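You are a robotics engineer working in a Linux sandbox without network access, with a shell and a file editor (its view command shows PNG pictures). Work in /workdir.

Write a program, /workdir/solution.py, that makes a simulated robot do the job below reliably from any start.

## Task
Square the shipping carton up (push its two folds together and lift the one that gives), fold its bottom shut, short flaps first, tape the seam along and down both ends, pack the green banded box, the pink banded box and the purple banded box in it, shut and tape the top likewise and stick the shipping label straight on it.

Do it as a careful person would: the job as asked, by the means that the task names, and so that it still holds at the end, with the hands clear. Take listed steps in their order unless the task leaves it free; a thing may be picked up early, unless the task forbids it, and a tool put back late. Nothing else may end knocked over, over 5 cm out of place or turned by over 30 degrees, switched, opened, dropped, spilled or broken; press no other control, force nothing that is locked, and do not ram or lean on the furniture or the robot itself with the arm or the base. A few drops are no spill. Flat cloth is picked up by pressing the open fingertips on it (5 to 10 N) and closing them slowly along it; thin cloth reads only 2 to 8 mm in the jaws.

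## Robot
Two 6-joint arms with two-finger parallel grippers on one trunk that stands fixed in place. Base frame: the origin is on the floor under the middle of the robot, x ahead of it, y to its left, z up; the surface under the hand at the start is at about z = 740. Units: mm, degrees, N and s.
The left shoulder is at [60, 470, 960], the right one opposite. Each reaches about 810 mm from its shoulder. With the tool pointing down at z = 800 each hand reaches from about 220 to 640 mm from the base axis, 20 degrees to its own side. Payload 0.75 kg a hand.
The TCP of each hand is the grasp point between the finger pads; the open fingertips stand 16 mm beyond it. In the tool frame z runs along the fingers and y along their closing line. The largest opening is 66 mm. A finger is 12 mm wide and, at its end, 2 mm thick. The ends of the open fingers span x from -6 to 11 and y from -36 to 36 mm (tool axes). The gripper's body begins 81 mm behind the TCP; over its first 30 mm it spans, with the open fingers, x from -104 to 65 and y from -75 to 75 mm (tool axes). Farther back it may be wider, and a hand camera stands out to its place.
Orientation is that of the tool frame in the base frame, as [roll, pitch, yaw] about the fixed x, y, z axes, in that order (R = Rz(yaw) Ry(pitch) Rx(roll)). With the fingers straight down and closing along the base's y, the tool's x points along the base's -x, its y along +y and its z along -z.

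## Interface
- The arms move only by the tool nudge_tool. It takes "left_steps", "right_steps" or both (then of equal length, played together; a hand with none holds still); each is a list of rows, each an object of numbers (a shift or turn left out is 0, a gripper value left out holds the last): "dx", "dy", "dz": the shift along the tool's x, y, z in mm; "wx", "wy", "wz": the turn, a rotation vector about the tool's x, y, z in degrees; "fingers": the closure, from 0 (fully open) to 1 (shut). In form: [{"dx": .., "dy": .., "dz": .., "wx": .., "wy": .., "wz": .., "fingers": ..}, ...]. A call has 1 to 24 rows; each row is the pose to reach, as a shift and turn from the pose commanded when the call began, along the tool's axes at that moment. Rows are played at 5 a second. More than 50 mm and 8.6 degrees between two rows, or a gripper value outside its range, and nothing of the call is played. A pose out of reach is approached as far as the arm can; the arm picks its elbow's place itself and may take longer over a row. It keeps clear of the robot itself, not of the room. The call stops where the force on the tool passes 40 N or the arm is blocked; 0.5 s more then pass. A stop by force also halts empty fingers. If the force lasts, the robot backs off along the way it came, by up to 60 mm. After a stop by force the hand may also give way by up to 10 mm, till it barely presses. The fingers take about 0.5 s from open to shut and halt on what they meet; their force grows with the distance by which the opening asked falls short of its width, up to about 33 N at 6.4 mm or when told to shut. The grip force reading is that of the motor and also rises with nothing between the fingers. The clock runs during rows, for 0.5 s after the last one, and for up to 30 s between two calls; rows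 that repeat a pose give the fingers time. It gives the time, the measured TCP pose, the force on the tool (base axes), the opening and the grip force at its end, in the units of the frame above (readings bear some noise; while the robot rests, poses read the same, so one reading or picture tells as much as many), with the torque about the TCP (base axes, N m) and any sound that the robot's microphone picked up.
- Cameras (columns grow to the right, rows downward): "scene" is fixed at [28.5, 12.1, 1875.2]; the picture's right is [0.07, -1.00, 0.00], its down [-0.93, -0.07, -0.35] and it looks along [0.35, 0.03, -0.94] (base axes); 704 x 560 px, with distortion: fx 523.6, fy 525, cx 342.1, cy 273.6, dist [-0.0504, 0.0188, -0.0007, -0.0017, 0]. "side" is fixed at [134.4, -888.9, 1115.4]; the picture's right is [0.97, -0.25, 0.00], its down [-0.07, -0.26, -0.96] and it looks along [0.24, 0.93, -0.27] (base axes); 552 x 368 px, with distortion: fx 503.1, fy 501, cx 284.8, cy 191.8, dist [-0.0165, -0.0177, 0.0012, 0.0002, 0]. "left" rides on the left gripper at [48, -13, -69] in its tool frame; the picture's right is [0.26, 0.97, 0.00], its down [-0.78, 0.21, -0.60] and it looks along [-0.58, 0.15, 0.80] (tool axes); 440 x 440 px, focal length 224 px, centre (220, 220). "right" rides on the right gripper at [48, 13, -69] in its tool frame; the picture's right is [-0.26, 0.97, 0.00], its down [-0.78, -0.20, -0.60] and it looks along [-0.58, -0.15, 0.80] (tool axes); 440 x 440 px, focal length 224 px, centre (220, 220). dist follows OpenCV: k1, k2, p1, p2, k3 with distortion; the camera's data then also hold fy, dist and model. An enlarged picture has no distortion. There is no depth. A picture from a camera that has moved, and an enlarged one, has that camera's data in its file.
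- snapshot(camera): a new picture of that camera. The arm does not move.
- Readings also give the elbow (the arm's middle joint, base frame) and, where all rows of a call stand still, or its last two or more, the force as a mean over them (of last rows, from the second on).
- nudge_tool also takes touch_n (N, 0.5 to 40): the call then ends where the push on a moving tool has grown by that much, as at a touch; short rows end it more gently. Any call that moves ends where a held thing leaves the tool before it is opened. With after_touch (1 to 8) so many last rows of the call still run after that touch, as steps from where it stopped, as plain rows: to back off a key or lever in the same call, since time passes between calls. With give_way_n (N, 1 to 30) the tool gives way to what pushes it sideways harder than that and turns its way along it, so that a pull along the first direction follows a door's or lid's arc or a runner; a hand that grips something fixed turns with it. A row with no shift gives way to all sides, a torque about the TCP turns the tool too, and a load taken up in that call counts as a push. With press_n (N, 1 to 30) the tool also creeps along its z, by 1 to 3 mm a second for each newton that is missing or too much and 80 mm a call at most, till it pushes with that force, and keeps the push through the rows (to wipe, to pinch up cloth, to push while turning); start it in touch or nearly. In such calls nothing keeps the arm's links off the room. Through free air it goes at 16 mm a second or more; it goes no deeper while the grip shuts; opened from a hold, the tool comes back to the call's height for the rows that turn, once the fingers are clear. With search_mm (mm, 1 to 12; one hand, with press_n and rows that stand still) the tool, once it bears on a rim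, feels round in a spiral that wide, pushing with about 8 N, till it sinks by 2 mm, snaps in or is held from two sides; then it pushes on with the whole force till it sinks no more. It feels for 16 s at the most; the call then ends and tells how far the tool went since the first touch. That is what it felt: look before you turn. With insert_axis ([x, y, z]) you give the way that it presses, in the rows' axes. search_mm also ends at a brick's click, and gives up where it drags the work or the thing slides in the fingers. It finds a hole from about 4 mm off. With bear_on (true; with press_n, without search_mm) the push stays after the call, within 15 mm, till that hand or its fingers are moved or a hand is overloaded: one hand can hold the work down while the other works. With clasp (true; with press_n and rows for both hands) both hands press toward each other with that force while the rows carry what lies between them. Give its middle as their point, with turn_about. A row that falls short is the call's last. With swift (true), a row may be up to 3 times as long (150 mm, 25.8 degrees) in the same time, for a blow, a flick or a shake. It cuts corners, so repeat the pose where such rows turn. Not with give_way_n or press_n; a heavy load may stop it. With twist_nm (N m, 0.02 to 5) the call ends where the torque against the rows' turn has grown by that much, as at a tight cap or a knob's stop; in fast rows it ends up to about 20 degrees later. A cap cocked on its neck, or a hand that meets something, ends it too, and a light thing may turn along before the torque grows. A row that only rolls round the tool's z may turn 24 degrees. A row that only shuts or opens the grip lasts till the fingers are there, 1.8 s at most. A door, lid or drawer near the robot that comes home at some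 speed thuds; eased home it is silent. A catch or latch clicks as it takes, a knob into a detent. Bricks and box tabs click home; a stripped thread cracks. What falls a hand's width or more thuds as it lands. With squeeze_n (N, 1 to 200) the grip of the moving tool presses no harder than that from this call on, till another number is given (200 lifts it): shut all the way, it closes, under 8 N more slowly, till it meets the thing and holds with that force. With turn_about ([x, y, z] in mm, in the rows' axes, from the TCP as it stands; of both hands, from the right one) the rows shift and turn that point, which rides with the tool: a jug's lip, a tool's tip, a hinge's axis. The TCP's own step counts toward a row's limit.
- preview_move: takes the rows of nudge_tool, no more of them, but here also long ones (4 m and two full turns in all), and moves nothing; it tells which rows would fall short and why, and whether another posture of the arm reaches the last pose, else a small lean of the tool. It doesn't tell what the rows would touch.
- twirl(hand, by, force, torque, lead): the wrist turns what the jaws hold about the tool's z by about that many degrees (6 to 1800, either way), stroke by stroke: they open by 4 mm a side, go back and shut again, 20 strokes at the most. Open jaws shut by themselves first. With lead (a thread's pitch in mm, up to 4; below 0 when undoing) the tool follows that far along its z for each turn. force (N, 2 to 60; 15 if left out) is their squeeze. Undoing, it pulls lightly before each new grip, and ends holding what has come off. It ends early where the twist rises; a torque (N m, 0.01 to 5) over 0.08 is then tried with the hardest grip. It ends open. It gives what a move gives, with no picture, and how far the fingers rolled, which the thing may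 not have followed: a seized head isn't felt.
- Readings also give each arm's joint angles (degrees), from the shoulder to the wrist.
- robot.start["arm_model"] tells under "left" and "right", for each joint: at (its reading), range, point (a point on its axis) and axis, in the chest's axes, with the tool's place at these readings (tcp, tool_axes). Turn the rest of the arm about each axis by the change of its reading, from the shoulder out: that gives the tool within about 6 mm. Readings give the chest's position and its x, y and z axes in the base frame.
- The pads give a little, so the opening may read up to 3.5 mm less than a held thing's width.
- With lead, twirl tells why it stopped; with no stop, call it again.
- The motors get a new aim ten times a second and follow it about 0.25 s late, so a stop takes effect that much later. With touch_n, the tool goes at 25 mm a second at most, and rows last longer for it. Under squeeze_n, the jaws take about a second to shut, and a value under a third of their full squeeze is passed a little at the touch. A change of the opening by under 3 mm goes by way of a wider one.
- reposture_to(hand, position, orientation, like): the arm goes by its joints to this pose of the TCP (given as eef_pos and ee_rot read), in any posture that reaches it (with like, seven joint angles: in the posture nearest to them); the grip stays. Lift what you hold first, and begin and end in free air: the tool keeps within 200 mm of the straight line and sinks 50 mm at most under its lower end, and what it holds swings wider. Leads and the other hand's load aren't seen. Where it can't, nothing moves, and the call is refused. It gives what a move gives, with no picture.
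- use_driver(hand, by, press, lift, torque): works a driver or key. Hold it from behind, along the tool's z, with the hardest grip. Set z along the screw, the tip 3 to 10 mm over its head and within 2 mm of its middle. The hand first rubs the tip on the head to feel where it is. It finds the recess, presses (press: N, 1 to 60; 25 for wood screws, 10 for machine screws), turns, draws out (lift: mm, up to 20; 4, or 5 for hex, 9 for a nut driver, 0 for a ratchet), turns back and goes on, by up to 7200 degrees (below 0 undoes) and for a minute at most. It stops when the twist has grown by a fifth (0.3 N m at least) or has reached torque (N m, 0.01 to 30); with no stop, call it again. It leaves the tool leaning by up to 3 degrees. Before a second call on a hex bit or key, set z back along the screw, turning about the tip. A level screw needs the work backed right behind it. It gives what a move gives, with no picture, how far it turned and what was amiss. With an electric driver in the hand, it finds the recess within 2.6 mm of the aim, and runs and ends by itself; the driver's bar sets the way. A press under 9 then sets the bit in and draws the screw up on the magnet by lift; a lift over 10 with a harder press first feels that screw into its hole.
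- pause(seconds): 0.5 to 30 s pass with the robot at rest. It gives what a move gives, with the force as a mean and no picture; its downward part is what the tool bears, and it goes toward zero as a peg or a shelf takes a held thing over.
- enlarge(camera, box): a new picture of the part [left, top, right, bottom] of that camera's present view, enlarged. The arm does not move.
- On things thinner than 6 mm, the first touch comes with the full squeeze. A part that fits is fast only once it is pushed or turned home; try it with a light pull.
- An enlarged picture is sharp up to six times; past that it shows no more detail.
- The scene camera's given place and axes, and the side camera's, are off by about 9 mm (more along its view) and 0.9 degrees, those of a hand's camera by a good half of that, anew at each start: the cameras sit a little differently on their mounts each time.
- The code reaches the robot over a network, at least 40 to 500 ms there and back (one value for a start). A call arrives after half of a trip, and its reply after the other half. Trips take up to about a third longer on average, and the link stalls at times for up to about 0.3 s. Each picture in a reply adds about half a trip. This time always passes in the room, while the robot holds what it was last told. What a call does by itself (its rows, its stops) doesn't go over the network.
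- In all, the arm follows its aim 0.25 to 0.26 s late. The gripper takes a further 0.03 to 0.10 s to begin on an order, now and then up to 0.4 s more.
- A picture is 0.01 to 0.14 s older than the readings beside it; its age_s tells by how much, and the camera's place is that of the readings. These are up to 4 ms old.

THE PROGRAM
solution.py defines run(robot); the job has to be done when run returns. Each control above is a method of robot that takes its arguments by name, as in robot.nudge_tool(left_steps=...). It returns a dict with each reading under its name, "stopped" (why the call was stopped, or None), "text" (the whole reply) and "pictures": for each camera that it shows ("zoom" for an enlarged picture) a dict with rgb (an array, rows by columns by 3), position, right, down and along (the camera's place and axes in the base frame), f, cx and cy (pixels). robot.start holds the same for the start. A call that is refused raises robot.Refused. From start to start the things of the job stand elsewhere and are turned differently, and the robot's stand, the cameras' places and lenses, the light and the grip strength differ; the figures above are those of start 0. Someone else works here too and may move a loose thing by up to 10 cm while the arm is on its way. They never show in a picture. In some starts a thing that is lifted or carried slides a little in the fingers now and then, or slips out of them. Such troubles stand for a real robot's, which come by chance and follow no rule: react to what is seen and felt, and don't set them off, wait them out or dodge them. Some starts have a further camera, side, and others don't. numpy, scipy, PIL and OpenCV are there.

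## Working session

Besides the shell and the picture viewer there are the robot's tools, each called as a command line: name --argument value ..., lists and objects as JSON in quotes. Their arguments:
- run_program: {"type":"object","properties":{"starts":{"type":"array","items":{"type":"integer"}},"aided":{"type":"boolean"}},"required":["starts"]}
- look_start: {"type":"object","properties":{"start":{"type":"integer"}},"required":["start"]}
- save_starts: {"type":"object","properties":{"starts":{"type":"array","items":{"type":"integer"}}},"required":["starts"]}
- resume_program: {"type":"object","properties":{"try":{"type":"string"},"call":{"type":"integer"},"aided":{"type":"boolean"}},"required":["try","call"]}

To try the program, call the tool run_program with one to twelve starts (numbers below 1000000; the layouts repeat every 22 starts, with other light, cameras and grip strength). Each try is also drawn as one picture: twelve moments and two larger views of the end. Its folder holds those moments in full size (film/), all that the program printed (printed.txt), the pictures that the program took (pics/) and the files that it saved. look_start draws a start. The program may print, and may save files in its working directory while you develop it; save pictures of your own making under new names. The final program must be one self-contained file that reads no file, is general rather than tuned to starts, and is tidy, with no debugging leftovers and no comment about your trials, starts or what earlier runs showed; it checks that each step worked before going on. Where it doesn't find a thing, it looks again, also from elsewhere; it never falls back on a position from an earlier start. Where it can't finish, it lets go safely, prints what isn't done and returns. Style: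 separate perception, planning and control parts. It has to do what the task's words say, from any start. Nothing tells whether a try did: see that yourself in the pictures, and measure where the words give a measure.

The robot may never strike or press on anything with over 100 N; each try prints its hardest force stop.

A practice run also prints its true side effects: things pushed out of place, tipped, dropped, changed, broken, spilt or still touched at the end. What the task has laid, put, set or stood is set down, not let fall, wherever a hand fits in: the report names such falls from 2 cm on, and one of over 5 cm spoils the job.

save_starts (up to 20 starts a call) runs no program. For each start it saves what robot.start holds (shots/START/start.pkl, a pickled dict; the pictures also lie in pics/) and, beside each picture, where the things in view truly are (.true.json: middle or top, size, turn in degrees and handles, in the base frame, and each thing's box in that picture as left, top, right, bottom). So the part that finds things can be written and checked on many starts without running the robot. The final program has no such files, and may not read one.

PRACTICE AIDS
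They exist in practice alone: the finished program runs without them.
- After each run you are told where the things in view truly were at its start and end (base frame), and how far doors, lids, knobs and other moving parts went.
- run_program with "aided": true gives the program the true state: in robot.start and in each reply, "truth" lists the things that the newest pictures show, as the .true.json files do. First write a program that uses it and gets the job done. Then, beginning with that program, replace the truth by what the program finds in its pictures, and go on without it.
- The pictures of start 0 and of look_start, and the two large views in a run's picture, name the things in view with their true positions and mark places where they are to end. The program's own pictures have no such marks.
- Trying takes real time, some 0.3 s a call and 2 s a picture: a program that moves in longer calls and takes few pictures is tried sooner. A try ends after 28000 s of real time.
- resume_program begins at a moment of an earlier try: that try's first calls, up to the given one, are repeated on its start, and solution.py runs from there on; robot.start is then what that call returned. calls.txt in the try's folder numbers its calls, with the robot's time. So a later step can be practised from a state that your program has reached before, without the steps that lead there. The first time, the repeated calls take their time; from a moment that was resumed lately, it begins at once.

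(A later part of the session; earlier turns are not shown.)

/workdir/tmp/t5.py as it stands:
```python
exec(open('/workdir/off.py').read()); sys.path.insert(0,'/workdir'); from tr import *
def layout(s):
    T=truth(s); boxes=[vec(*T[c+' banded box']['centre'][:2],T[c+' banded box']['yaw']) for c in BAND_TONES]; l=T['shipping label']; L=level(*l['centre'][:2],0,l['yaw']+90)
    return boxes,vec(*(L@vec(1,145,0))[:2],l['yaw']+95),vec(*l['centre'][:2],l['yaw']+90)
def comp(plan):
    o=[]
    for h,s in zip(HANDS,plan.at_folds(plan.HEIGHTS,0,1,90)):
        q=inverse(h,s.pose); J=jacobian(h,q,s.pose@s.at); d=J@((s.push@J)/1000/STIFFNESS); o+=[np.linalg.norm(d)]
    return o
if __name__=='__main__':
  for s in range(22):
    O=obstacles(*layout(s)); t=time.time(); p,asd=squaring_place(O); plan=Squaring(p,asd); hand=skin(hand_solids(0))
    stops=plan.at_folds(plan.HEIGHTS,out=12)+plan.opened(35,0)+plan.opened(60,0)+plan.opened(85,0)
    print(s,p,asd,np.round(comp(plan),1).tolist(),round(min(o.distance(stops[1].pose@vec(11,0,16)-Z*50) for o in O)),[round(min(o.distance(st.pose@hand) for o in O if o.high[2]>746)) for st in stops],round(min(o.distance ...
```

```bash
cd /workdir && ls && cat mk.sh && cat dry.py && wc -l src/*
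```

```text
dry.py
exp
kin.py
lg.sh
lint.py
mk.sh
mm.py
mont.py
off.py
old
pics
pv.sh
runs
shots
sm.sh
solution.py
src
start0
sub.py
tmp
tr.py
#!/bin/bash
# mk.sh "exp files" ["stages"] [run-dir-glob stage]... : several checkpoints may be embedded
cd /workdir; cat src/[a-y]_*.py exp/dbg.py $(for e in $1; do echo exp/$e.py; done) > solution.py
[ -n "$2" ] && echo "STAGES='$2'" >> solution.py
echo "RESUME=[]" >> solution.py; shift; shift
while [ -n "$1" ]; do for f in $(ls runs/$1*/ck_$2.txt); do echo "RESUME+=['$(cut -d' ' -f2 $f)']" >> solution.py; echo resume $(dirname $f) call $(cut -d' ' -f1 $f); done; shift; shift; done
python3 lint.py solution.py
# offline reach / clearance check of the whole job for the 22 layouts:  [N=stages] [KICK=stage] python3 dry.py [layouts] 
exec(open('/workdir/tmp/t5.py').read().split("if __name__")[0])
from scipy.spatial import cKDTree
log=lambda *a:None
def dense(solids,n=3):
    o=[]
    for s in solids:
        for t in np.linspace(0,.5,n): o.append((s[:,None]*t+s[None]*(1-t)).reshape(-1,3))
    return np.unique(np.vstack(o).round(),axis=0)
HS={}
def hand_pts(w):
    w=round(w/6)*6
    if w not in HS: HS[w]=dense(hand_solids(w),2)
    return HS[w]
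def boxdist(P,c):
    o=c[0]; A=np.array([c[4]-o,c[2]-o,c[1]-o]); L=np.linalg.norm(A,axis=1); l=(P-o)@(A/L[:,None]).T; b=np.maximum(-l,l-L)
    return (np.linalg.norm(np.maximum(b,0),axis=1)+np.minimum(b.max(1),0)).min()
class Fake:
    Refused=Exception
    def __init__(s,st): s.start=st
locate_held_label=lambda *a:Sighting(np.zeros(4),1,1)
bare_on_lid=bare_on_end=lambda *a:False
locate=lambda v,m,g,*a:Sighting(g,1,1)
def dry(s,todo,kick=None):
    st=start(s); T=truth(s); T2={k.replace('shipping ','').replace('carton ',''):v for k,v in T.items()}; K,_=true_box(T2); b,g,l=layout(s)
    if 'red tape gun' in T: g=vec(*T['red tape gun']['centre'][:2],T['red tape gun']['yaw'])
    job=Job(Fake(st)); m=job.motion; job.place=vec(*K.p[:2],heading(K.R[:,0]),2); job.things=dict(zip(BAND_TONES,b),gun=g,label=l)
    job.squaring_spot,job.aside=squaring_place(obstacles(job.things))
    worst={}
    def note(k,v,lim):
        k=(NOW[0],k)
        if v<lim and v<worst.get(k,(1e9,))[0]: worst[k]=(v,line())
    def frames():
        f=sys._getframe()
        while f:
            if f.f_locals.get('self') is job: yield f
            f=f.f_back
    def line():
        for f in frames():
            if f.f_code.co_name not in('rest','close_on','home_in','roll'): return f.f_code.co_name+': '+SRC[f.f_lineno-1].strip()[:60]
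        return ''
    def play(rows,free):
        plans={h:m.arms[h].commands(r,free) for h,r in rows.items()}; m.sounds+=['rip']*4
        fn={f.f_code.co_name for f in frames()}
        things=dict(job.things,label=l)
        for c in BAND_TONES:
            if c==NOW[0] and (job.held_box or 'take_box' in fn or 'lower_box' in fn): things.pop(c,None)
        O=obstacles(things); n=2*(len(things)-2); names=['box']*(n//2)+['boxboard']*(n//2)+['gun']*5+['board','plate']
        if job.gun_grip is not None or fn&{'take_gun','put_gun_back'}: O,names=O[:n]+O[-2:],names[:n]+names[-2:]
        C=job.carton.model(job.place) if free and 'stick_label' not in fn else []
        for k in range(len(next(iter(rows.values())))):
            for h in rows:
                a=m.arms[h]; q=plans[h][k][0]; a.angles=q.copy(); a.goal_angles=q; a.aim=rows[h][k]; a.way=plans[h][k][1]
                if a.aim.fingers is not None: a.width=66*(1-a.aim.fingers)
                note(h[0]+' margin',joint_margin(q),5); note(h[0]+' q5',abs(q[4]),13); note(h[0]+' slack',606-np.linalg.norm(arm_points(h,q)[1]-SHOULDER[h]),20)
            P={h:m.arms[h].pose@hand_pts(m.arms[h].width) for h in HANDS}
            F={}
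            for h in HANDS:
                e,w,R=arm_points(h,m.arms[h].angles); F[h]=np.vstack([np.linspace(e,w,8),np.linspace(w,w+90*R[:,2],3)])
            note('hands',cKDTree(P['left']).query(P['right'])[0].min(),12)
            note('arms',min(cKDTree(np.vstack([P[h],F[h]])).query(F[o])[0].min() for h,o in(HANDS,HANDS[::-1])),65)
            for h in rows:
                Q=P[h]
                if h=='right' and job.gun_grip is not None:
                    G=m.right.pose@job.gun_grip.inverse(); Gp=G@np.vstack([dense(GUN_SOLIDS[:1],2),GUN_SOLIDS[1],drum(ROLLER,13,(4,54))]); Q=np.vstack([Q,Gp]) if free else Q
                    note('gun-left',cKDTree(P['left']).query(Gp)[0].min(),10); note('gun-plate',ROBOT_PLATE.distance(Gp),8)
                if job.held_box and h=='left' and free: Q=np.vstack([Q,m.left.pose@job.held_box[1].inverse()@dense([block((-73,73),(-28,28),(0,108))],3)])
                for nm,o in zip(names,O): note(h[0]+' '+nm,min(o.distance(Q),o.distance(F[h])-35),5 if o.high[2]>746 else 0)
                if len(C): note(h[0]+' carton',min(min(boxdist(Q,c),boxdist(F[h],c)-35) for c in C),6)
                note(h[0]+' wall',620-Q[:,1].max(),0); note(h[0]+' table',Q[:,2].min()-TABLE,-1)
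        return True
    m.play=play; m.settle=lambda *a:None; m.wait=lambda s:None; m.reply=dict(m.reply)
    def grip(h,f):
        a=m.arms[h]; a.width=66*(1-f)
        if f==1 and 'seal' in NOW[0]: a.width=22
        if f==1 and NOW[0] in SLOTS: a.width=54
        return a.width
    m.grip=grip
    def sight(*a):
        if job.place[3]>80: job.place[3]=90
        return Sighting(job.place,1,1)
    job.sight_carton=sight; job.eyes.hand=job.eyes.scene=lambda *a:None; job.check_box=lambda:True; globals()["confirm_carton"]=sight
    globals()['locate_thing']=lambda v,n,*a:Sighting(job.things[n],1,1)
    for k in DRY: setattr(job,k,partial(DRY[k],job))
    def raise_fold(plan,w): m.together([plan.at_folds(w,9),plan.at_folds(w,0),plan.at_folds(w,0,12,70)],step=10,free=False); return 'open'
    job.raise_fold=raise_fold; NOW[0]='start'; m.travel(0,**REST); m.travel(0,**TUCKED); m.travel(0,**REST); S=stages(job)
    for f in todo:
        NOW[0]=f
        if kick and kick[0]==f:
            new=job.place+kick[1]; rim=np.vstack(job.carton.model(new))*[1,1,0]+[0,0,741]; rim=dense([x*[1,1,0]+[0,0,741] for x in job.carton.model(new)],2)
            if min(o.distance(rim) for o in obstacles(job.things))<0: return {}
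            job.place=new; worst.clear()
        try: S[f]()
        except Trouble as e: worst[(f,'TROUBLE '+str(e)[:26])]=(0,str(e)[26:]+' '+[t.name+':'+SRC[t.lineno-1].strip()[:50] for t in __import__('traceback').extract_tb(e.__traceback__) if t.name in Job.__dict__ and t.name not in('close_on','roll')][-1]); break
        if kick and kick[0]==f: break
    return worst
DRY={}
SRC=''.join(open(f).read() for f in sorted(glob.glob('/workdir/src/[a-y]_*.py'))).split('\n')
def one(s):
    k=os.environ.get('KICK'); kick=None
    if k: a=s*137.5; kick=(k,vec(100*cos(a),100*sin(a),0,0))
    return dry(s%22,ALL.split()[2:-1][:int(os.environ.get('N',99))],kick)
if __name__=='__main__':
    import multiprocessing as mp
    L=[int(a) for a in sys.argv[1:]] or range(22); A={}
    for s,w in zip(L,mp.Pool(2).map(one,L,1)):
        for k,v in w.items(): A.setdefault(k,[]).append((round(v[0]),s,v[1]))
    order=['start']+ALL.split()
    for k in sorted(A,key=lambda k:(order.index(k[0]),k[1])): v=sorted(A[k]); print(*k,'n%d'%len(v),' '.join('%d@%d'%x[:2] for x in v[:4]),'|',v[0][2])
   170 src/a_geometry.py
   121 src/b_things.py
   369 src/c_perception.py
   402 src/d_planning.py
   282 src/e_motion.py
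   770 src/f_job.py
  2114 total
```

```bash
cd /workdir && cat src/f_job.py
```

```text
# ---------------------------------------------------------------------------
# Control: the steps of the job
# ---------------------------------------------------------------------------
def named(pair):
    return dict(zip(HANDS, pair))


def shifted(pair, left, right):
    return pair[0].shifted(left), pair[1].shifted(right)


class Job:
    """What is known of the table, and the steps. Each step begins by looking, so that it can be tried again."""

    def __init__(self, robot):
        self.motion = Motion(robot)
        self.eyes = Eyes(self.motion)
        self.left, self.right = self.motion.left, self.motion.right
        self.carton, self.place = SLEEVE, None              # the carton's state, and its (x, y, azimuth, shear)
        self.things = {}                                    # the (x, y, azimuth) of what has yet to be handled
        self.squaring_spot, self.aside = None, 0.0
        self.gun_grip, self.face = None, None               # while the gun is held, and while it is at the carton
        self.held_box, self.way_back = None, []             # its colour and the grip on it; the way it has come
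        self.holds_label = False

    def steps(self):
        return [("gauging the arms", self.calibrate),
                ("finding the boxes, the tape gun and the label", self.take_stock),
                ("squaring the carton up", self.square),
                ("standing it on end", self.stand),
                ("folding the bottom shut", self.fold_bottom),
                ("taping the bottom", self.seal),
                ("turning the carton over", self.turn_over),
                *[("packing the %s banded box" % colour, partial(self.pack, colour)) for colour in SLOTS],
                ("folding the top shut", self.fold_top),
                ("taping the top", self.seal),
                ("sticking the label on", self.label)]

    def persist(self, step, tries=4):
        """Try a step till it works, letting go after each setback; gives the last setback if it never does."""
        for _ in range(tries):
            try:
                return step()
            except (Trouble, self.motion.robot.Refused) as trouble:
                setback = str(trouble)
                log('>> SETBACK', setback)
            if not (self.let_go() or self.let_go()):
                break
        return setback

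    def let_go(self):
        """Put back what is held and take the hands out of the way, as far as that can be done; tells if they are free."""
        for move in (self.leave_seam, self.put_gun_back, self.put_box_back, self.back_off, self.rest):
            try:
                move()
            except (Trouble, self.motion.robot.Refused) as trouble:
                print("While letting go:", trouble)
        return self.gun_grip is None and self.held_box is None

    def back_off(self):
        ways = {}
        for hand, arm in self.motion.arms.items():
            back = arm.pose.shifted(arm.pose.R @ Z * -25 * (arm.tip[2] > 840))
            ways[hand] = [arm.pose, back, eased(hand, back.shifted(Z * np.clip(1070 - arm.tip[2], 0, 200)))]
        self.face, self.way_back = None, []
        self.motion.move(**ways, step=15, free=False)

    def rest(self):
        self.motion.travel(**REST)

    # -- Looking
    def calibrate(self):
        """Look at the flat carton from many sides to learn how the arms and cameras differ from their stated build."""
        motion, eyes = self.motion, self.eyes
        motion.travel(0, **REST)
        seen = locate_flat(eyes.scene((400, 40, TABLE), 420), (410, 40, 90), 190, 60)
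        if not seen.sure(0.3):
            motion.travel(**TUCKED)
            seen = locate_flat(eyes.scene((400, 40, TABLE), 520), (410, 40, 90), 280, 88)
            self.rest()
        if not seen.sure(0.3):
            raise Trouble("the flat carton is not to be seen")
        middle, shots = vec(*seen.numbers[:2], TABLE + 30), []
        for hand in HANDS:
            for *angles, distance in CALIBRATION_VIEWS[hand]:
                pose = looking_at(middle, aim(*angles), eyes.mounts[hand], distance)
                if motion.arms[hand].margin(pose) > 5:
                    motion.travel(**{hand: pose})
                    shots.append(HandShot(hand, eyes.hand(hand), motion.arms[hand].angles, eyes.mounts[hand]))
            motion.travel(**{hand: REST[hand]})
        scene = eyes.scene(middle, 280)
        again = locate_flat(scene, seen.numbers, 126, 32)
        if apart(again.numbers, seen.numbers) > 8:
            raise Trouble("the carton moved while it was looked at")
        flat, scene_error, errors, fitting = calibrate(scene, shots, again.numbers[:3])
        log('>> cal', flat, '%.2f'%fitting, len(shots))
        if fitting < 0.75:
            raise Trouble("the cameras do not agree")
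        self.place, eyes.scene_error = np.r_[flat, FLAT_SHEAR], scene_error
        for hand, (base, offset, mount) in errors.items():
            motion.arms[hand].correct(base, offset)
            eyes.mounts[hand] = nudged(eyes.mounts[hand], mount)

    def take_stock(self):
        self.survey(STRETCHES)
        self.squaring_spot, self.aside = squaring_place(obstacles(self.things))
        log('>> target', self.squaring_spot)

    def survey(self, names):
        """Find these things with the scene camera, or else with the nearer hand's camera from above."""
        def spot(name, view):
            seen = locate_thing(view, name, *STRETCHES[name], 48)
            log('>>     spot', name, seen.numbers, '%.2f %.2f' % (seen.in_sight, seen.fitting))
            if seen.sure():
                self.things[name] = seen.numbers
            return seen.sure()

        def middle(name):
            return vec(*STRETCHES[name][0][:2], 800)
        self.motion.travel(0, **TUCKED)
        views = {side: self.eyes.scene((470, side * 390, 790), 320) for side in {np.sign(middle(name)[1]) for name in names}}
        missing = [name for name in names if not spot(name, views[np.sign(middle(name)[1])])]
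        self.rest()
        for name in missing:
            hand = "left" if name in SLOTS else "right"
            for azimuth in (-30, 0, -60):
                self.motion.travel(**{hand: looking_at(middle(name), aim(SIDE[hand] * azimuth, 50), self.eyes.mounts[hand], 330)})
                if spot(name, self.eyes.hand(hand)):
                    break
            else:
                raise Trouble("the %s is not to be seen" % TITLES[name])
            self.rest()

    def home_in(self, hand, name, viewpoint):
        """Measure a thing's place with a hand's camera, and follow it if it is not where it was seen before."""
        for _ in range(4):
            before = self.things[name]
            self.motion.travel(**{hand: viewpoint(before)})
            seen = locate_thing(self.eyes.hand(hand), name, before, 42, 12)
            log('>>     homed', before, seen.numbers, '%.2f %.2f' % (seen.in_sight, seen.fitting))
            if seen.sure(0.3, 0.6):
                self.things[name] = seen.numbers
                if apart(seen.numbers, before) < 20:
                    return seen.numbers
            else:
                self.rest()
                self.survey([name])
        raise Trouble("the %s is not to be made out" % TITLES[name])

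    def sight_carton(self, shift, turn, view=None):
        view = view or self.eyes.scene(self.carton.pose(self.place).p, 260 + shift)
        seen = locate_carton(view, self.carton, self.place, shift, turn)
        log('>>     seen', seen.numbers, '%.2f %.2f' % (seen.in_sight, seen.fitting))
        return seen

    def find_carton(self):
        """Measure the carton's place, near where it was left or farther off, else from a hand; gives its frame."""
        def sightings():
            yield self.sight_carton(21, 8)
            yield self.sight_carton(126, 32)
            for hand, arm in self.motion.arms.items():
                if not arm.load and arm.goal.gap(REST[hand])[0] < 10:
                    yield self.sight_carton(126, 32, self.eyes.hand(hand))
        for seen in sightings():
            if seen.sure(0.3):
                self.place = seen.numbers
                return self.carton.pose(self.place)
        raise Trouble("the carton is not to be seen as it should be")

    def check_carton(self):
        """With the hands near it, make sure that the carton has not moved, unless they hide it; gives its frame."""
        seen = confirm_carton(self.eyes.scene(self.carton.pose(self.place).p, 281), self.carton, self.place)
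        log('>>     check', seen.numbers, '%.2f %.2f' % (seen.in_sight, seen.fitting))
        if seen.in_sight > 0.3:
            if seen.fitting < 0.45 or apart(seen.numbers, self.place) > 18:
                raise Trouble("the carton has moved")
            if seen.sure(0.5, 0.7):
                self.place = seen.numbers
        return self.carton.pose(self.place)

    def close_on(self, approach):
        """Take both hands along approach(frame of the carton), a list of pairs; gives the frame."""
        self.motion.travel(**named(approach(self.carton.pose(self.place))[0]))
        pose = self.check_carton()
        self.motion.together(approach(pose)[1:])
        self.motion.settle(HANDS, 2)
        return pose

    # -- Moving the carton
    def bring(self, target, within=22):
        """Find the carton and, if it is not there, take it to an (x, y, azimuth); gives its frame."""
        floppy = self.carton is not SLEEVE and self.carton.upper == self.carton.lower == OPEN
        move = self.drag if self.carton is SLEEVE else self.shift_sleeve if floppy else self.carry

        def off():
            return max(apart(self.place, target), floppy * 4 * abs(self.place[3] - 90))
        for _ in range(3):
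            pose = self.find_carton()
            if off() < within:
                return pose
            move(target)
        pose = self.find_carton()
        if off() > within + 6:
            raise Trouble("the carton cannot be brought into place")
        return pose

    def drag(self, target):
        """Slide the flat carton. The touch on it shows the fingertips' true height, which pictures tell least well."""
        motion = self.motion
        self.close_on(lambda _: [on_flat(self.place, lift=130), on_flat(self.place, lift=12)])
        motion.bear(2, left=on_flat(self.place, 11)[0])                     # it rocks if its right part is pressed first
        for hand, shift in motion.bear(left=on_flat(self.place, 11)[0], right=on_flat(self.place, 7)[1]).items():
            arm = motion.arms[hand]
            log('>> met', hand, shift[2])
            arm.correct(arm.base.shifted(-shift), arm.offset)
            self.eyes.mounts[hand] = self.eyes.mounts[hand].shifted(shift @ arm.pose.R)
        motion.together(dragging(self.place, target, obstacles(self.things), 6), step=10, free=False)
        self.place = np.r_[target, FLAT_SHEAR]
        motion.together([on_flat(target, 6), on_flat(target, lift=8)], step=4, free=False)
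        motion.together([on_flat(target, lift=130)])

    def shift_sleeve(self, target):
        """Take the standing sleeve by its flaps to an (x, y, azimuth), and set it square there."""
        motion, carton = self.motion, self.carton
        self.close_on(lambda _: [round_flaps(carton, self.place, 46, lift) for lift in (60, 0)])
        start, self.place = self.place, np.r_[target, 90]
        motion.together([round_flaps(carton, start, 0)] * 5, free=False)
        log('>> flaps', self.left.width, self.right.width)
        beyond = self.place + (0, 0, 0, 0.3 * (90 - start[3]))              # its folds spring back a little
        motion.together([round_flaps(carton, place, 0, 5) for place in np.linspace(start, beyond, 6)], step=10, turn=3, free=False)
        motion.wait(3)
        motion.together([round_flaps(carton, self.place, 0, -1)] * 3 + [round_flaps(carton, self.place, 46)] * 4, step=5, turn=3, free=False)
        motion.together([round_flaps(carton, self.place, 46, 70)], step=15)
        self.rest()

    def carry(self, target):
        """Take the standing carton between the fingertips to an (x, y, azimuth); with goods in, it is only eased along."""
        motion = self.motion
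        force, lift, creep = (6, 10, 0.02) if all(colour in self.things for colour in SLOTS) else (9, 4, 0.09)
        pose = self.close_on(lambda pose: [carrying(pose, out=38, lift=55), carrying(pose, out=22)])
        beyond = creep * (target[2] - self.place[2])        # it turns a little less than the hands do
        self.place = np.r_[target, self.place[3]]
        end = self.carton.pose(self.place) @ Pose(R=rot_z(beyond))
        motion.together([carrying(pose), carrying(pose, force)], step=5, free=False)
        motion.together([carrying(pose.toward(end, t), force, lift=lift) for t in np.linspace(0, 1, 5)],
                        step=10, turn=4, free=False)
        lags = np.zeros((2, 3))
        for _ in range(3):                                  # the soft arms trail where the carton rubs on the table
            errors = ([arm.error for arm in motion.arms.values()] + lags) @ np.outer(end.R[:, 1], end.R[:, 1])
            if np.abs(errors).max() < 4:
                break
            lags -= errors
            motion.together([shifted(carrying(end, force, lift=lift), *lags)], step=4, free=False)
        motion.together([shifted(carrying(end, force, lift=-3), *lags), carrying(end, lift=-3)], step=4, free=False)
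        motion.together([carrying(end, out=25)], step=8, free=False)
        motion.together([carrying(end, out=38, lift=55)])
        self.rest()

    def turn(self, turn, after, target, force):
        """Turn the carton between the hands into another state and set it down at an (x, y, azimuth)."""
        motion = self.motion
        pose = self.close_on(lambda pose: [turn.hands(pose, 0, out=45, lift=110), turn.hands(pose, 0, out=22)])
        self.carton, self.place = after, np.r_[target, 180 - self.place[3]]
        end = after.pose(self.place)
        motion.together([turn.hands(pose, 0), turn.hands(pose, 0, force)], step=5, free=False)
        motion.together(turn.path(pose, end, force), step=10, turn=5, free=False)
        motion.together([turn.hands(end, -1, force, lift=-3), turn.hands(end, -1, lift=-3)], step=4, free=False)
        motion.together([turn.hands(end, -1, out=25)], step=8, free=False)
        motion.together([turn.hands(end, -1, out=45, lift=130)])
        self.rest()

    def stand(self):
        if self.carton is SLEEVE:
            self.find_carton()
            self.turn(STAND_UP, Carton(OPEN, OPEN), FOLDING_PLACE, 7)
        self.find_carton()

    def turn_over(self):
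        if self.carton.upper == SHUT:
            self.bring(TURNING_PLACE)
            self.turn(TURN_OVER, Carton(OPEN, SHUT), TURNED_PLACE, 8)
        self.find_carton()

    # -- Squaring
    def open_sleeve(self):
        """Push the folds together and raise the right one till the walls part."""
        motion, heights, bias = self.motion, Squaring.HEIGHTS, 0.0
< truncated lines 290-469 >
...12, turn=4, free=False)
        arm.load, arm.load_at = GUN_WEIGHT, self.gun_grip.inverse() @ GUN_CENTRE
        motion.move(right=air, step=15, turn=5)

    def put_gun_back(self):
        motion, arm = self.motion, self.right
        if self.gun_grip is None or arm.width < 12:
            arm.load, self.gun_grip = 0.0, None
            return
        pivot, air = raising_gun(gun_frame(self.things["gun"]), self.gun_grip, 4)
        motion.move(right=[air, pivot[-1].shifted(Z * 8)], step=15, turn=5)
        motion.settle(["right"], 3)
        arm.load, arm.load_at = 2.0, np.zeros(3)
        motion.move(right=pivot[::-1], step=12, turn=4, free=False)
        arm.load, self.gun_grip = 0.0, None
        motion.move(right=[pivot[0].shifted(Z * -2)] * 2, free=False)
        motion.grip("right", 0.2)
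        motion.move(right=[pivot[0].shifted(Z * 40), pivot[0].shifted(Z * 150)], step=15)

    def roll(self, *stops, step=5):
        self.motion.move(right=list(stops), step=step, turn=4, free=False)
        if self.right.width < 12:
            raise Trouble("the tape gun slipped out of the fingers")

    def check_gun(self):
        """Measure how far aside the roller is from where the grip should put it, and take that into the grip."""
        gun = self.right.pose @ self.gun_grip.inverse()
        seen = locate_held_gun(self.eyes.scene(gun.p, 190), gun)
        log('>> gun aside', (nudged(Pose(), seen.numbers) @ ROLLER - ROLLER), '%.2f %.2f' % (seen.in_sight, seen.fitting))
        if seen.sure(0.4, 0.5):
            self.gun_grip = self.gun_grip.shifted(Z * (ROLLER - nudged(Pose(), seen.numbers) @ ROLLER))

    def hover(self, face, along):
        """Hold the roller just off a face; at the ends the gun is in plain view."""
        self.roll(face.roller(along, 15))
        if face.side:
            self.check_gun()
            face.grip = self.gun_grip
            self.roll(face.roller(along, 15))
        self.motion.settle(["right"], 2.5, 3)

    def lay_tape(self, face, start, end, out=None):
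        """Roll along a face till the tape is heard to take, again harder and a little aside if need be.

        Gives how far out the face was met; `out` is given where the roller is on the face already.
        """
        motion, first, self.face = self.motion, len(self.motion.sounds), face
        for again, (force, aside) in enumerate(zip(face.forces, (0, -5, 10))):
            face.aside += aside
            if out is None:
                self.hover(face, start)
                out = 0.0
            out += motion.bear(2 if face.side else 1, right=face.roller(start, out, force))["right"] @ face.normal
            if face.side > 0:
                self.roll(face.roller(start - 22, out, force), step=3)
            if self.right.error[2] > 20:                    # caught on the rim
                start, left_at = start - 10, start
            else:
                for along in (end,) if face.side > 0 else np.linspace(start, end, 4)[1:]:
                    face.steer(self.right.error)
                    self.roll(face.roller(along, out, force, True), step=3 if face.side else 5)
                left_at, rips = end, motion.sounds[first:].count("rip")
                log('>> tape', face.side, end, 'out %.0f' % out, self.right.error @ face.pose.R, self.right.width, ''.join(s[0] for s in motion.sounds[first:]))
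                if rips >= 2 or (rips and again and not face.side):
                    return out
            self.roll(face.roller(left_at, 15))
            out = None
        raise Trouble("the tape does not take")

    def tape(self):
        """Roll the tape up one end, along the seam and down the other end while the left hand holds the flaps down."""
        motion, pose = self.motion, self.find_carton()
        if apart(self.place, TAPING_PLACE) > 22:
            raise Trouble("the carton has moved")

        def gun_at(*where, **aside):
            return rolling(pose, self.gun_grip, *where, **aside)
        motion.move(right=gun_at(-195, 80, -10, y=60), step=15, turn=5)
        self.face = Face(pose, self.gun_grip, -1)
        motion.travel(left=astride_seam(pose, 95))
        pose = self.check_carton()
        motion.settle(["left"], 2)
        motion.move(left=[astride_seam(pose, 32, 3), astride_seam(pose, 3, 8)], step=8, free=False)
        top = motion.bear(left=astride_seam(pose, 0, 18))["left"][2]
        log('>> top', top)
        if top > 15:
            raise Trouble("the flaps do not lie flat")
        first = Face(pose, self.gun_grip, -1)
        motion.move(right=[gun_at(-165, 40, -30), first.roller(13, 15)], step=15, turn=5)
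        self.lay_tape(first, 13, 58)
        lid, last = Face(pose, self.gun_grip, 0), Face(pose, self.gun_grip, 1)
        self.roll(first.roller(62, 2), gun_at(-136, 83, -45), lid.roller(-104, 10), step=4)
        out = motion.bear(1, right=lid.roller(-104, 2, lid.forces[0]))["right"][2] + 2
        out = self.lay_tape(lid, -104, -55, out)
        self.carton = Carton(SHUT, self.carton.lower)
        motion.move(left=[astride_seam(pose, top), astride_seam(pose, 40), beside_seam(pose, 31)], free=False)
        motion.bear(left=beside_seam(pose, top, 18))
        for start, end in ((-55, 0), (0, 56), (56, 112)):
            out = self.lay_tape(lid, start, end, out)
        self.roll(lid.roller(116, out + 2), gun_at(126, ON_TOP + out + 4, 45), gun_at(146, ON_TOP + out, 62),
                  last.roller(62, 15))
        self.lay_tape(last, 49, 8)

    def leave_seam(self):
        """Lift the gun off the carton, which snaps the tape, and then the left hand."""
        motion, face = self.motion, self.face
        if face is None or self.right.width < 12:
            return
        pose, roller, self.face = face.pose, self.right.aim, None
        off = Stop(roller.pose.shifted(face.normal * 24 + Z * 8), at=roller.at)
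        x = (pose.inverse() @ (off.pose @ off.at))[0]
        self.roll(off, rolling(pose, self.gun_grip, x, 120, np.interp(x, (-160, 160), (-20, 30))), step=10)
        motion.move(right=rolling(pose, self.gun_grip, min(x, -60), 120, -3))
        motion.move(left=[self.left.pose, self.left.pose.shifted(Z * 70)], free=False)
        motion.travel(left=REST["left"])
        motion.move(right=rolling(pose, self.gun_grip, -195, 120, -10, 40), step=15, turn=5)

    # -- Packing
    def pack(self, colour):
        if colour in self.things:
            self.bring(PACKING_PLACE, 26)
            self.take_box(colour)
            self.lower_box(SLOTS[colour])
            del self.things[colour]
            self.motion.travel(left=REST["left"])
        pose = self.find_carton()
        seen = locate_packed_box(self.eyes.scene(pose.p, 220), pose @ slot_frame(SLOTS[colour], 15))
        log('>> packed', pose.inverse() @ vec(*seen.numbers[:2], 0), '%.2f %.2f' % (seen.in_sight, seen.fitting))
        if not seen.sure(0.3, 0.5):
            raise Trouble("the %s does not stand in the carton" % TITLES[colour])

    def take_box(self, colour):
        motion, arm = self.motion, self.left
        place = self.home_in("left", colour, lambda place: Stop(over_box(place, 70), 0))
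        grasp = box_grasp(box_frame(place))
        motion.move(left=grasp.shifted((Z - grasp.R @ Y * grasp.R[2, 1]) * 35))
        motion.settle(["left"])
        motion.move(left=grasp, step=8)
        motion.settle(["left"], 2, 1)
        width = motion.grip("left", 1)
        log('>> box width', width, motion.reply['left_grip_force'])
        if not 48 < width < 60:
            motion.grip("left", 0)
            raise Trouble("the %s was missed" % TITLES[colour])
        self.held_box, self.way_back = (colour, BOX_GRIP), []
        arm.load, arm.load_at = BOX_WEIGHT, BOX_GRIP.inverse() @ (Z * BOX[2] / 2)
        motion.move(left=[over_box(place, 20), over_box(place, 135)], step=20, free=False)

    def haul(self, *poses, **options):
        """Carry the box along these poses, and note them as the way back."""
        self.motion.move(left=list(poses), **options)
        self.way_back += poses

    def check_box(self):
        """Measure how the box sits in the fingers now; tells if that is about how it was taken."""
        colour, grip = self.held_box
        seen = locate_held_box(self.eyes.hand("left"), self.left.pose, grip)
        log('>> held', seen.numbers, '%.2f %.2f' % (seen.in_sight, seen.fitting))
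        if self.left.width < 45:
            raise Trouble("the %s slipped out of the fingers" % TITLES[colour])
        if seen.sure(0.25, 0.6):
            self.held_box = colour, slid(grip, seen.numbers)
        return seen.sure(0.25, 0.52)

    def lower_box(self, slot):
        """Take the box past the flaps into its slot, looking at it on the way."""
        motion, arm, pose = self.motion, self.left, self.find_carton()
        if apart(self.place, PACKING_PLACE) > 36:
            raise Trouble("the carton has moved")

        def at(*where, **how):
            return in_slot(pose, self.held_box[1], slot, *where, **how)
        self.haul(Pose(OVER_THE_TABLE, at(0).R), at(224, 15, 12, 0), turn=8)
        pose = self.check_carton()
        if not self.check_box():
            raise Trouble("the box sits askew in the fingers")
        motion.move(left=at(222, 15, 12, 0))
        motion.settle(["left"], 2)
        self.haul(at(190, 15, 12, 0), at(185, 15, -6, 0), at(178, 0, -6, 0), step=8, turn=4, free=False)
        for height, tilt in ((135, 10), (85, 15), (12, 15)):
            self.check_box()
            motion.move(left=at(height, tilt=tilt), step=12, free=False)
            log('>> down', height, arm.error)
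            if arm.error[2] > 10:
                raise Trouble("the box catches on the carton")
            self.way_back.append(arm.goal)
        self.check_box()
        self.release_box(at(-3))
        back = arm.goal.shifted(arm.goal.R @ Z * -30)
        motion.move(left=[back, back.shifted(Z * 120)], step=12)

    def release_box(self, pose):
        self.left.load = 0.0
        self.motion.move(left=[pose] * 2, step=5, free=False)
        self.motion.grip("left", 0)
        self.held_box = None

    def put_box_back(self):
        motion, arm = self.motion, self.left
        if self.held_box is None or arm.width < 45:
            arm.load, self.held_box = 0.0, None
            return
        while self.way_back:
            motion.move(left=self.way_back[-1], step=12, turn=5, free=False)
            self.way_back.pop()
        place = self.things[self.held_box[0]]
        motion.move(left=over_box(place, 135), step=12, turn=5)
        self.check_box()
        grasp = box_grasp(box_frame(place)) @ BOX_GRIP.inverse() @ self.held_box[1]
        motion.move(left=grasp.shifted(Z * 15), step=15)
        self.release_box(grasp.shifted(Z * -3))
        motion.move(left=over_box(place, 70), step=12)

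    # -- Labelling
    def label(self):
        if "label" in self.things:
            if not self.holds_label:
                self.bring(TAPING_PLACE, 35)
                self.take_label()
            self.stick_label()
        spot = self.find_carton() @ LABEL_PLACE
        wanted = vec(*spot.p[:2], heading(spot.R[:, 0]))
        seen = locate(self.eyes.scene(spot.p, 150), standing_on(spot.p[2], LABEL_FACE), wanted, (20, 20, 10), 42, 24, BLUE)
        log('>> label', spot.inverse() @ vec(*seen.numbers[:2], spot.p[2]), seen.numbers[2] - wanted[2], '%.2f %.2f' % (seen.in_sight, seen.fitting))
        if not seen.sure():
            raise Trouble("the label is not on the carton")
        if abs(seen.numbers[2] - wanted[2]) > 5:
            raise Trouble("the label sits askew")

    def take_label(self):
        motion = self.motion
        label = label_frame(self.home_in("right", "label",
                                         lambda place: Stop(label_frame(place) @ tip_at((-20, 0, 90), aim(0, 70, 90)), 0.45)))
        pinch = pinching(label, PINCH, 0, 34, 36).pose
        before = pinch.shifted(label.R @ vec(-26, 0, 9))
        motion.travel(right=before.shifted(label.R @ vec(20, 0, 70)))
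        motion.move(right=before)
        motion.settle(["right"])
        motion.move(right=pinch, step=8)
        motion.settle(["right"])
        motion.grip("right", 1)
        motion.move(right=[pinch.shifted(Z * 35), pinch.shifted(vec(-20, 0, 100))], step=6, free=False)
        self.holds_label = True
        motion.travel(right=tip_at((450, -380, 1010), aim(14, 65, 90)))

    def check_label(self):
        """Measure how the label sits in the fingers, unless the arm hides it."""
        frame = self.right.pose @ pinching(Pose(), PINCH, 0, 0, 0).pose.inverse()
        seen = locate_held_label(self.eyes.scene(frame.p, 130), frame)
        log('>> label held', seen.numbers, '%.2f %.2f' % (seen.in_sight, seen.fitting))
        if seen.sure(0.4):
            return seen.numbers[:3]
        if seen.in_sight > 0.6:
            self.holds_label = False
            raise Trouble("the label is not in the fingers")
        return np.zeros(3)

    def stick_label(self):
        """Lay the label's free end down first, dab it, let go and dab the rest."""
        motion, slide = self.motion, np.zeros(3)

        def dab(x):
            motion.move(left=dabbing(spot, x, 12), step=10, free=False)
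            motion.bear(left=dabbing(spot, x, 0, 6))

        def lift(x):
            motion.move(left=[dabbing(spot, x, 0), dabbing(spot, x, 12)], step=8, free=False)
        motion.move(right=tip_at((450, -250, 1000), aim(80, 55, 90)), turn=8)
        for height in (110, 85):
            spot = self.find_carton() @ LABEL_PLACE
            motion.move(right=pinching(spot, -9, height, 32, 0, slide), turn=8)
            slide = self.check_label()
        motion.move(right=pinching(spot, -9, 82, 32, 0, slide))
        motion.settle(["right"])
        motion.move(right=[pinching(spot, *stop, 0, slide) for stop in ((-8, 58, 32), (-19, 42, 30), (-31, 22, 27), (-36, 8, 25))],
                    step=5, free=False)
        motion.travel(left=dabbing(spot, 44, 50))
        dab(44)
        lift(44)
        dab(11)
        del self.things["label"]
        motion.move(right=[pinching(spot, -36, 12, 25, 8, slide), pinching(spot, -36, 16, 25, 16, slide)], step=3, free=False)
        motion.move(right=pinching(spot, -89, 16, 25, 16, slide), step=4, free=False)
        motion.move(right=pinching(spot, -89, 30, 35, 16, slide).shifted(vec(0, -90, 70)))
        lift(11)
        for x in (-16, -44):
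            dab(x)
            lift(x)
        motion.move(left=dabbing(spot, -44, 70))
        self.rest()


def run(robot):
    job = Job(robot)
    steps = job.steps()
    for index, (words, step) in enumerate(steps):
        setback = job.persist(step)
        if setback:
            print("Stopped while %s: %s." % (words, setback))
            print("Not done: %s." % "; ".join(words for words, _ in steps[index:]))
            return
    print("The carton is packed, taped and labelled.")
```

```bash
cd /workdir && sed -n 288,472p src/f_job.py
```

```text
        """Push the folds together and raise the right one till the walls part."""
        motion, heights, bias = self.motion, Squaring.HEIGHTS, 0.0
        self.drag(self.squaring_spot)
        for _ in range(5):
            self.bring(self.squaring_spot, 13)
            self.close_on(lambda _: [Squaring(self.place, self.aside).at_folds({h: TABLE + z for h in HANDS}, 9)
                                     for z in (140, 25)])
            plan = Squaring(self.place, self.aside)
            met = motion.bear(**named(plan.beside_folds(8)))
            log('>> table', *met.values())
            table = {h: met[h][2] - (BOARDS - TABLE) * (met[h][2] > 3) for h in HANDS}
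            wanted = {h: heights[h] + table[h] + bias * (h == "right") for h in HANDS}
            outcome = self.raise_fold(plan, wanted)
            if outcome == "open":
                return plan
            bias += -1.2 if outcome == "slipped" else 1.2
            motion.together([plan.at_folds(wanted, 0, 1, 12 * (outcome == "slipped"))], step=6, free=False)
            motion.together([plan.at_folds({h: TABLE + z for h in HANDS}, 9) for z in (25, 140)], step=10, free=False)
        raise Trouble("the carton does not open")

    def raise_fold(self, plan, wanted):
        motion, heights = self.motion, dict(wanted)
        for _ in range(3):
            motion.together([shifted(plan.at_folds(heights, 8), Z * 8, Z * 8), plan.at_folds(heights, 8),
                             plan.at_folds(heights, 0, 3)], step=4, free=False)
            errors = {h: motion.arms[h].tip[2] - wanted[h] for h in HANDS}
            log('>> height', wanted, errors)
            if abs(errors["right"]) < 0.8 and abs(errors["left"]) < 1.5:
                break
            heights = {h: heights[h] - errors[h] for h in HANDS}
        for rise, force in ((0, 7), (20, 9), (45, 11), (70, 12), (70, 15), (90, 18), (100, 20)):
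            motion.together([plan.at_folds(heights, 0, force, rise)], step=6, turn=3, free=False)
            span = np.linalg.norm(self.left.tip - self.right.tip)
            log('>> rise', rise, force, 'span %.1f' % span)
            if span < 400 - rise / 3:
                return "slipped"
            if span < 405 and rise >= 45:
                return "open"
        return "stiff"

    def square(self):
        """Open the sleeve and bend it past square for as long as it takes to stay so."""
        motion = self.motion
        self.find_carton()
        if self.place[3] > Squaring.SQUARE:
            return
        if self.place[3] < Squaring.PARTED:
            plan, start, seconds = self.open_sleeve(), 30, 28
        else:
            start, seconds = self.place[3], 14
            self.close_on(lambda _: [shifted(Squaring(self.place, 0).opened(start, 0, 20), Z * z, Z * z) for z in (130, 0)])
            plan = Squaring(self.place, 0)
        motion.together([plan.opened(*step) for step in ((35, 7), (44, 6), (53, 5), (62, 4), (75, 3), (90, 3)) if step[0] > start],
                        step=10, turn=4, free=False)
        for _ in range(4):
            self.place = vec(*plan.end.p[:2], heading(plan.end.R[:, 0]), 86)
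            motion.together([plan.opened(angle, 3) for angle in range(90, 141, 10)], step=10, turn=4, free=False)
            motion.wait(seconds)
            motion.together([plan.opened(angle, 2) for angle in (130, 120, 110, 100)]
                            + [plan.opened(92, 0), plan.opened(92, 0, 20)], step=10, turn=4, free=False)
            self.find_carton()
            seconds = 8
            if not 70 < self.place[3] < 87:
                break
        motion.together([shifted(plan.opened(92, 0, 30), Z * 170, Z * 40)], free=False)
        if self.place[3] <= Squaring.SQUARE:
            raise Trouble("the carton does not stay square")

    # -- Folding
    def fold_bottom(self):
        if self.carton.upper != SPRUNG:
            self.bring(FOLDING_PLACE, 26)
            self.fold_bottom_shorts()
            self.bring(FOLDING_PLACE, 30)
            self.fold_bottom_longs()
        self.find_carton()

    def fold_bottom_shorts(self):
        """Bend the short flaps of the empty carton so far in that they stay level."""
        motion = self.motion
        pose = self.close_on(lambda pose: [on_short_flaps(pose, 0, gap=gap) for gap in (75, 32)])
        motion.together([on_short_flaps(pose, angle, np.interp(angle, (0, 90), (2, 4)))
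                         for angle in np.linspace(0, 151, 11)], step=8, free=False)
        motion.wait(24)
        motion.together([on_short_flaps(pose, angle, 1, reach=34) for angle in (120, 100)]
                        + [on_short_flaps(pose, 70, reach=50), on_short_flaps(pose, 25, gap=30)], step=10, free=False)
        motion.together([on_short_flaps(pose, 10, gap=75)])
        self.carton, self.place[3] = Carton(SHORTS_IN, self.carton.lower), 90
        self.rest()

    def fold_bottom_longs(self):
        def approach(pose):
            pair, along = on_long_flaps(pose, 0, gap=30), pose.R @ X
            return [shifted(pair, along * 150, along * -190), pair]
        pose = self.close_on(approach)
        self.motion.together([on_long_flaps(pose, angle, 4.5) for angle in range(0, 91, 15)], step=8, free=False)
        self.crease_longs(pose, 18)

    def crease_longs(self, pose, seconds):
        """Keep the long flaps down so long that they stay well folded, and let go."""
        motion, along = self.motion, pose.R @ X
        motion.wait(seconds)
        clear = on_long_flaps(pose, 45, gap=30)
        motion.together([on_long_flaps(pose, 80, 1), on_long_flaps(pose, 60, 1), on_long_flaps(pose, 45), clear],
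                        step=10, free=False)
        motion.together([shifted(clear, along * 150 + Z * 30, along * -170 + Z * 30)])
        self.carton = Carton(SPRUNG, self.carton.lower)
        self.rest()

    def fold_top(self):
        if self.carton.upper != SPRUNG:
            self.bring(PACKING_PLACE, 30)
            self.fold_over_goods()
        self.find_carton()

    def fold_over_goods(self):
        """Over the goods the short flaps cannot be overbent, so they are held down till a long flap lies on them."""
        motion = self.motion

        def on_shorts(pose, angle, force=0.0, gap=0.0):
            return on_left_flap(pose, angle, force, gap), on_right_flap(pose, angle, force, gap)
        pose = self.close_on(lambda pose: [shifted(on_shorts(pose, 0, gap=35), Z * 60 + pose.R @ X * 30, Z * 60),
                                           on_shorts(pose, 0, gap=35)])
        along = pose.R @ X
        motion.together([on_shorts(pose, angle, 3) for angle in range(0, 61, 15)]
                        + [on_shorts(pose, *step) for step in ((75, 4), (96, 8), (98, 13))], step=8, free=False)
        for roll, width, side_force in ((48, 66, 0), (62, 54, 5), (68, 44, 5), (70, 34, 4)):
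            motion.move(left=on_left_flap(pose, 98, 13, 0, roll, width, side_force), step=6, turn=5, free=False)
        near = on_near_flap(pose, 45, gap=25)
        motion.move(right=[on_right_flap(pose, 94, gap=3), on_right_flap(pose, 94, gap=30).shifted(along * -90),
                           pose @ tip_at((-160, 60, 140), aim(0, 62)), near.shifted(along * -70), near], step=20, free=False)
        motion.move(right=on_near_flap(pose, 58, 4), step=6, free=False)
        loose = on_left_flap(pose, 96, 0, 2, 70, 60)
        back = loose.shifted(loose.pose.R @ Z * -45)
        motion.move(left=[on_left_flap(pose, 96, 0, 0, 70, 34), Stop(on_left_flap(pose, 96, 0, 0, 70, 46).pose)], step=8, free=False)
        motion.move(left=[on_left_flap(pose, 96, 0, 0, 70, 48), loose, back, back.shifted(along * 60)], step=8, free=False)
        motion.move(right=[on_near_flap(pose, *step) for step in ((65, 4.5), (75, 4.5), (90, 4.5), (90, 12))],
                    step=8, free=False)
        far = on_far_flap(pose, 0, gap=25)
        motion.move(left=[far.shifted(along * 150), far])
        motion.settle(["left"], 2)
        motion.move(left=[on_far_flap(pose, angle, 4.5) for angle in range(0, 91, 15)], step=8, free=False)
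        self.crease_longs(pose, 10)

    # -- Taping
    def seal(self):
        """Tape the upper end's seam, and put the gun back."""
        self.bring(TAPING_PLACE, 13)
        self.take_gun()
        self.tape()
        self.leave_seam()
        self.put_gun_back()
        self.rest()
        self.check_tape()

    def check_tape(self):
        pose = self.find_carton()
        bare = [bare_on_lid(self.eyes.scene(pose.p, 170), pose)]
        self.motion.travel(0, **viewing_ends(pose))
        bare += [bare_on_end(self.eyes.hand(hand), pose, SIDE[hand]) for hand in HANDS]
        self.rest()
        if any(bare):
            raise Trouble("the tape has a gap")

    def take_gun(self):
        motion, arm = self.motion, self.right
        for height in (170, 80):
            gun = gun_frame(self.home_in("right", "gun",
                                         lambda place: Stop((gun_frame(place) @ GUN_GRIP).shifted(Z * height), 0.3)))
        motion.move(right=(gun @ GUN_GRIP).shifted(Z * 50))
        motion.settle(["right"])
        motion.move(right=gun @ GUN_GRIP, step=10)
        width = motion.grip("right", 1)
        log('>> gun width', width, motion.reply['right_grip_force'])
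        if not 16 < width < 28:
            motion.grip("right", 0.2)
            raise Trouble("the tape gun's handle was missed")
        self.gun_grip = Pose(gun.inverse() @ arm.pose.p * (1, 0, 1) + Y * GUN_GRIP.p[1], GUN_GRIP.R)
        gun = arm.pose @ self.gun_grip.inverse()
        pivot, air = raising_gun(gun_frame((*gun.p[:2], heading(gun.R[:, 0]))), self.gun_grip)
        arm.load, arm.load_at = 2.0, np.zeros(3)
        motion.move(right=pivot, step=12, turn=4, free=False)
        arm.load, arm.load_at = GUN_WEIGHT, self.gun_grip.inverse() @ GUN_CENTRE
        motion.move(right=air, step=15, turn=5)
```

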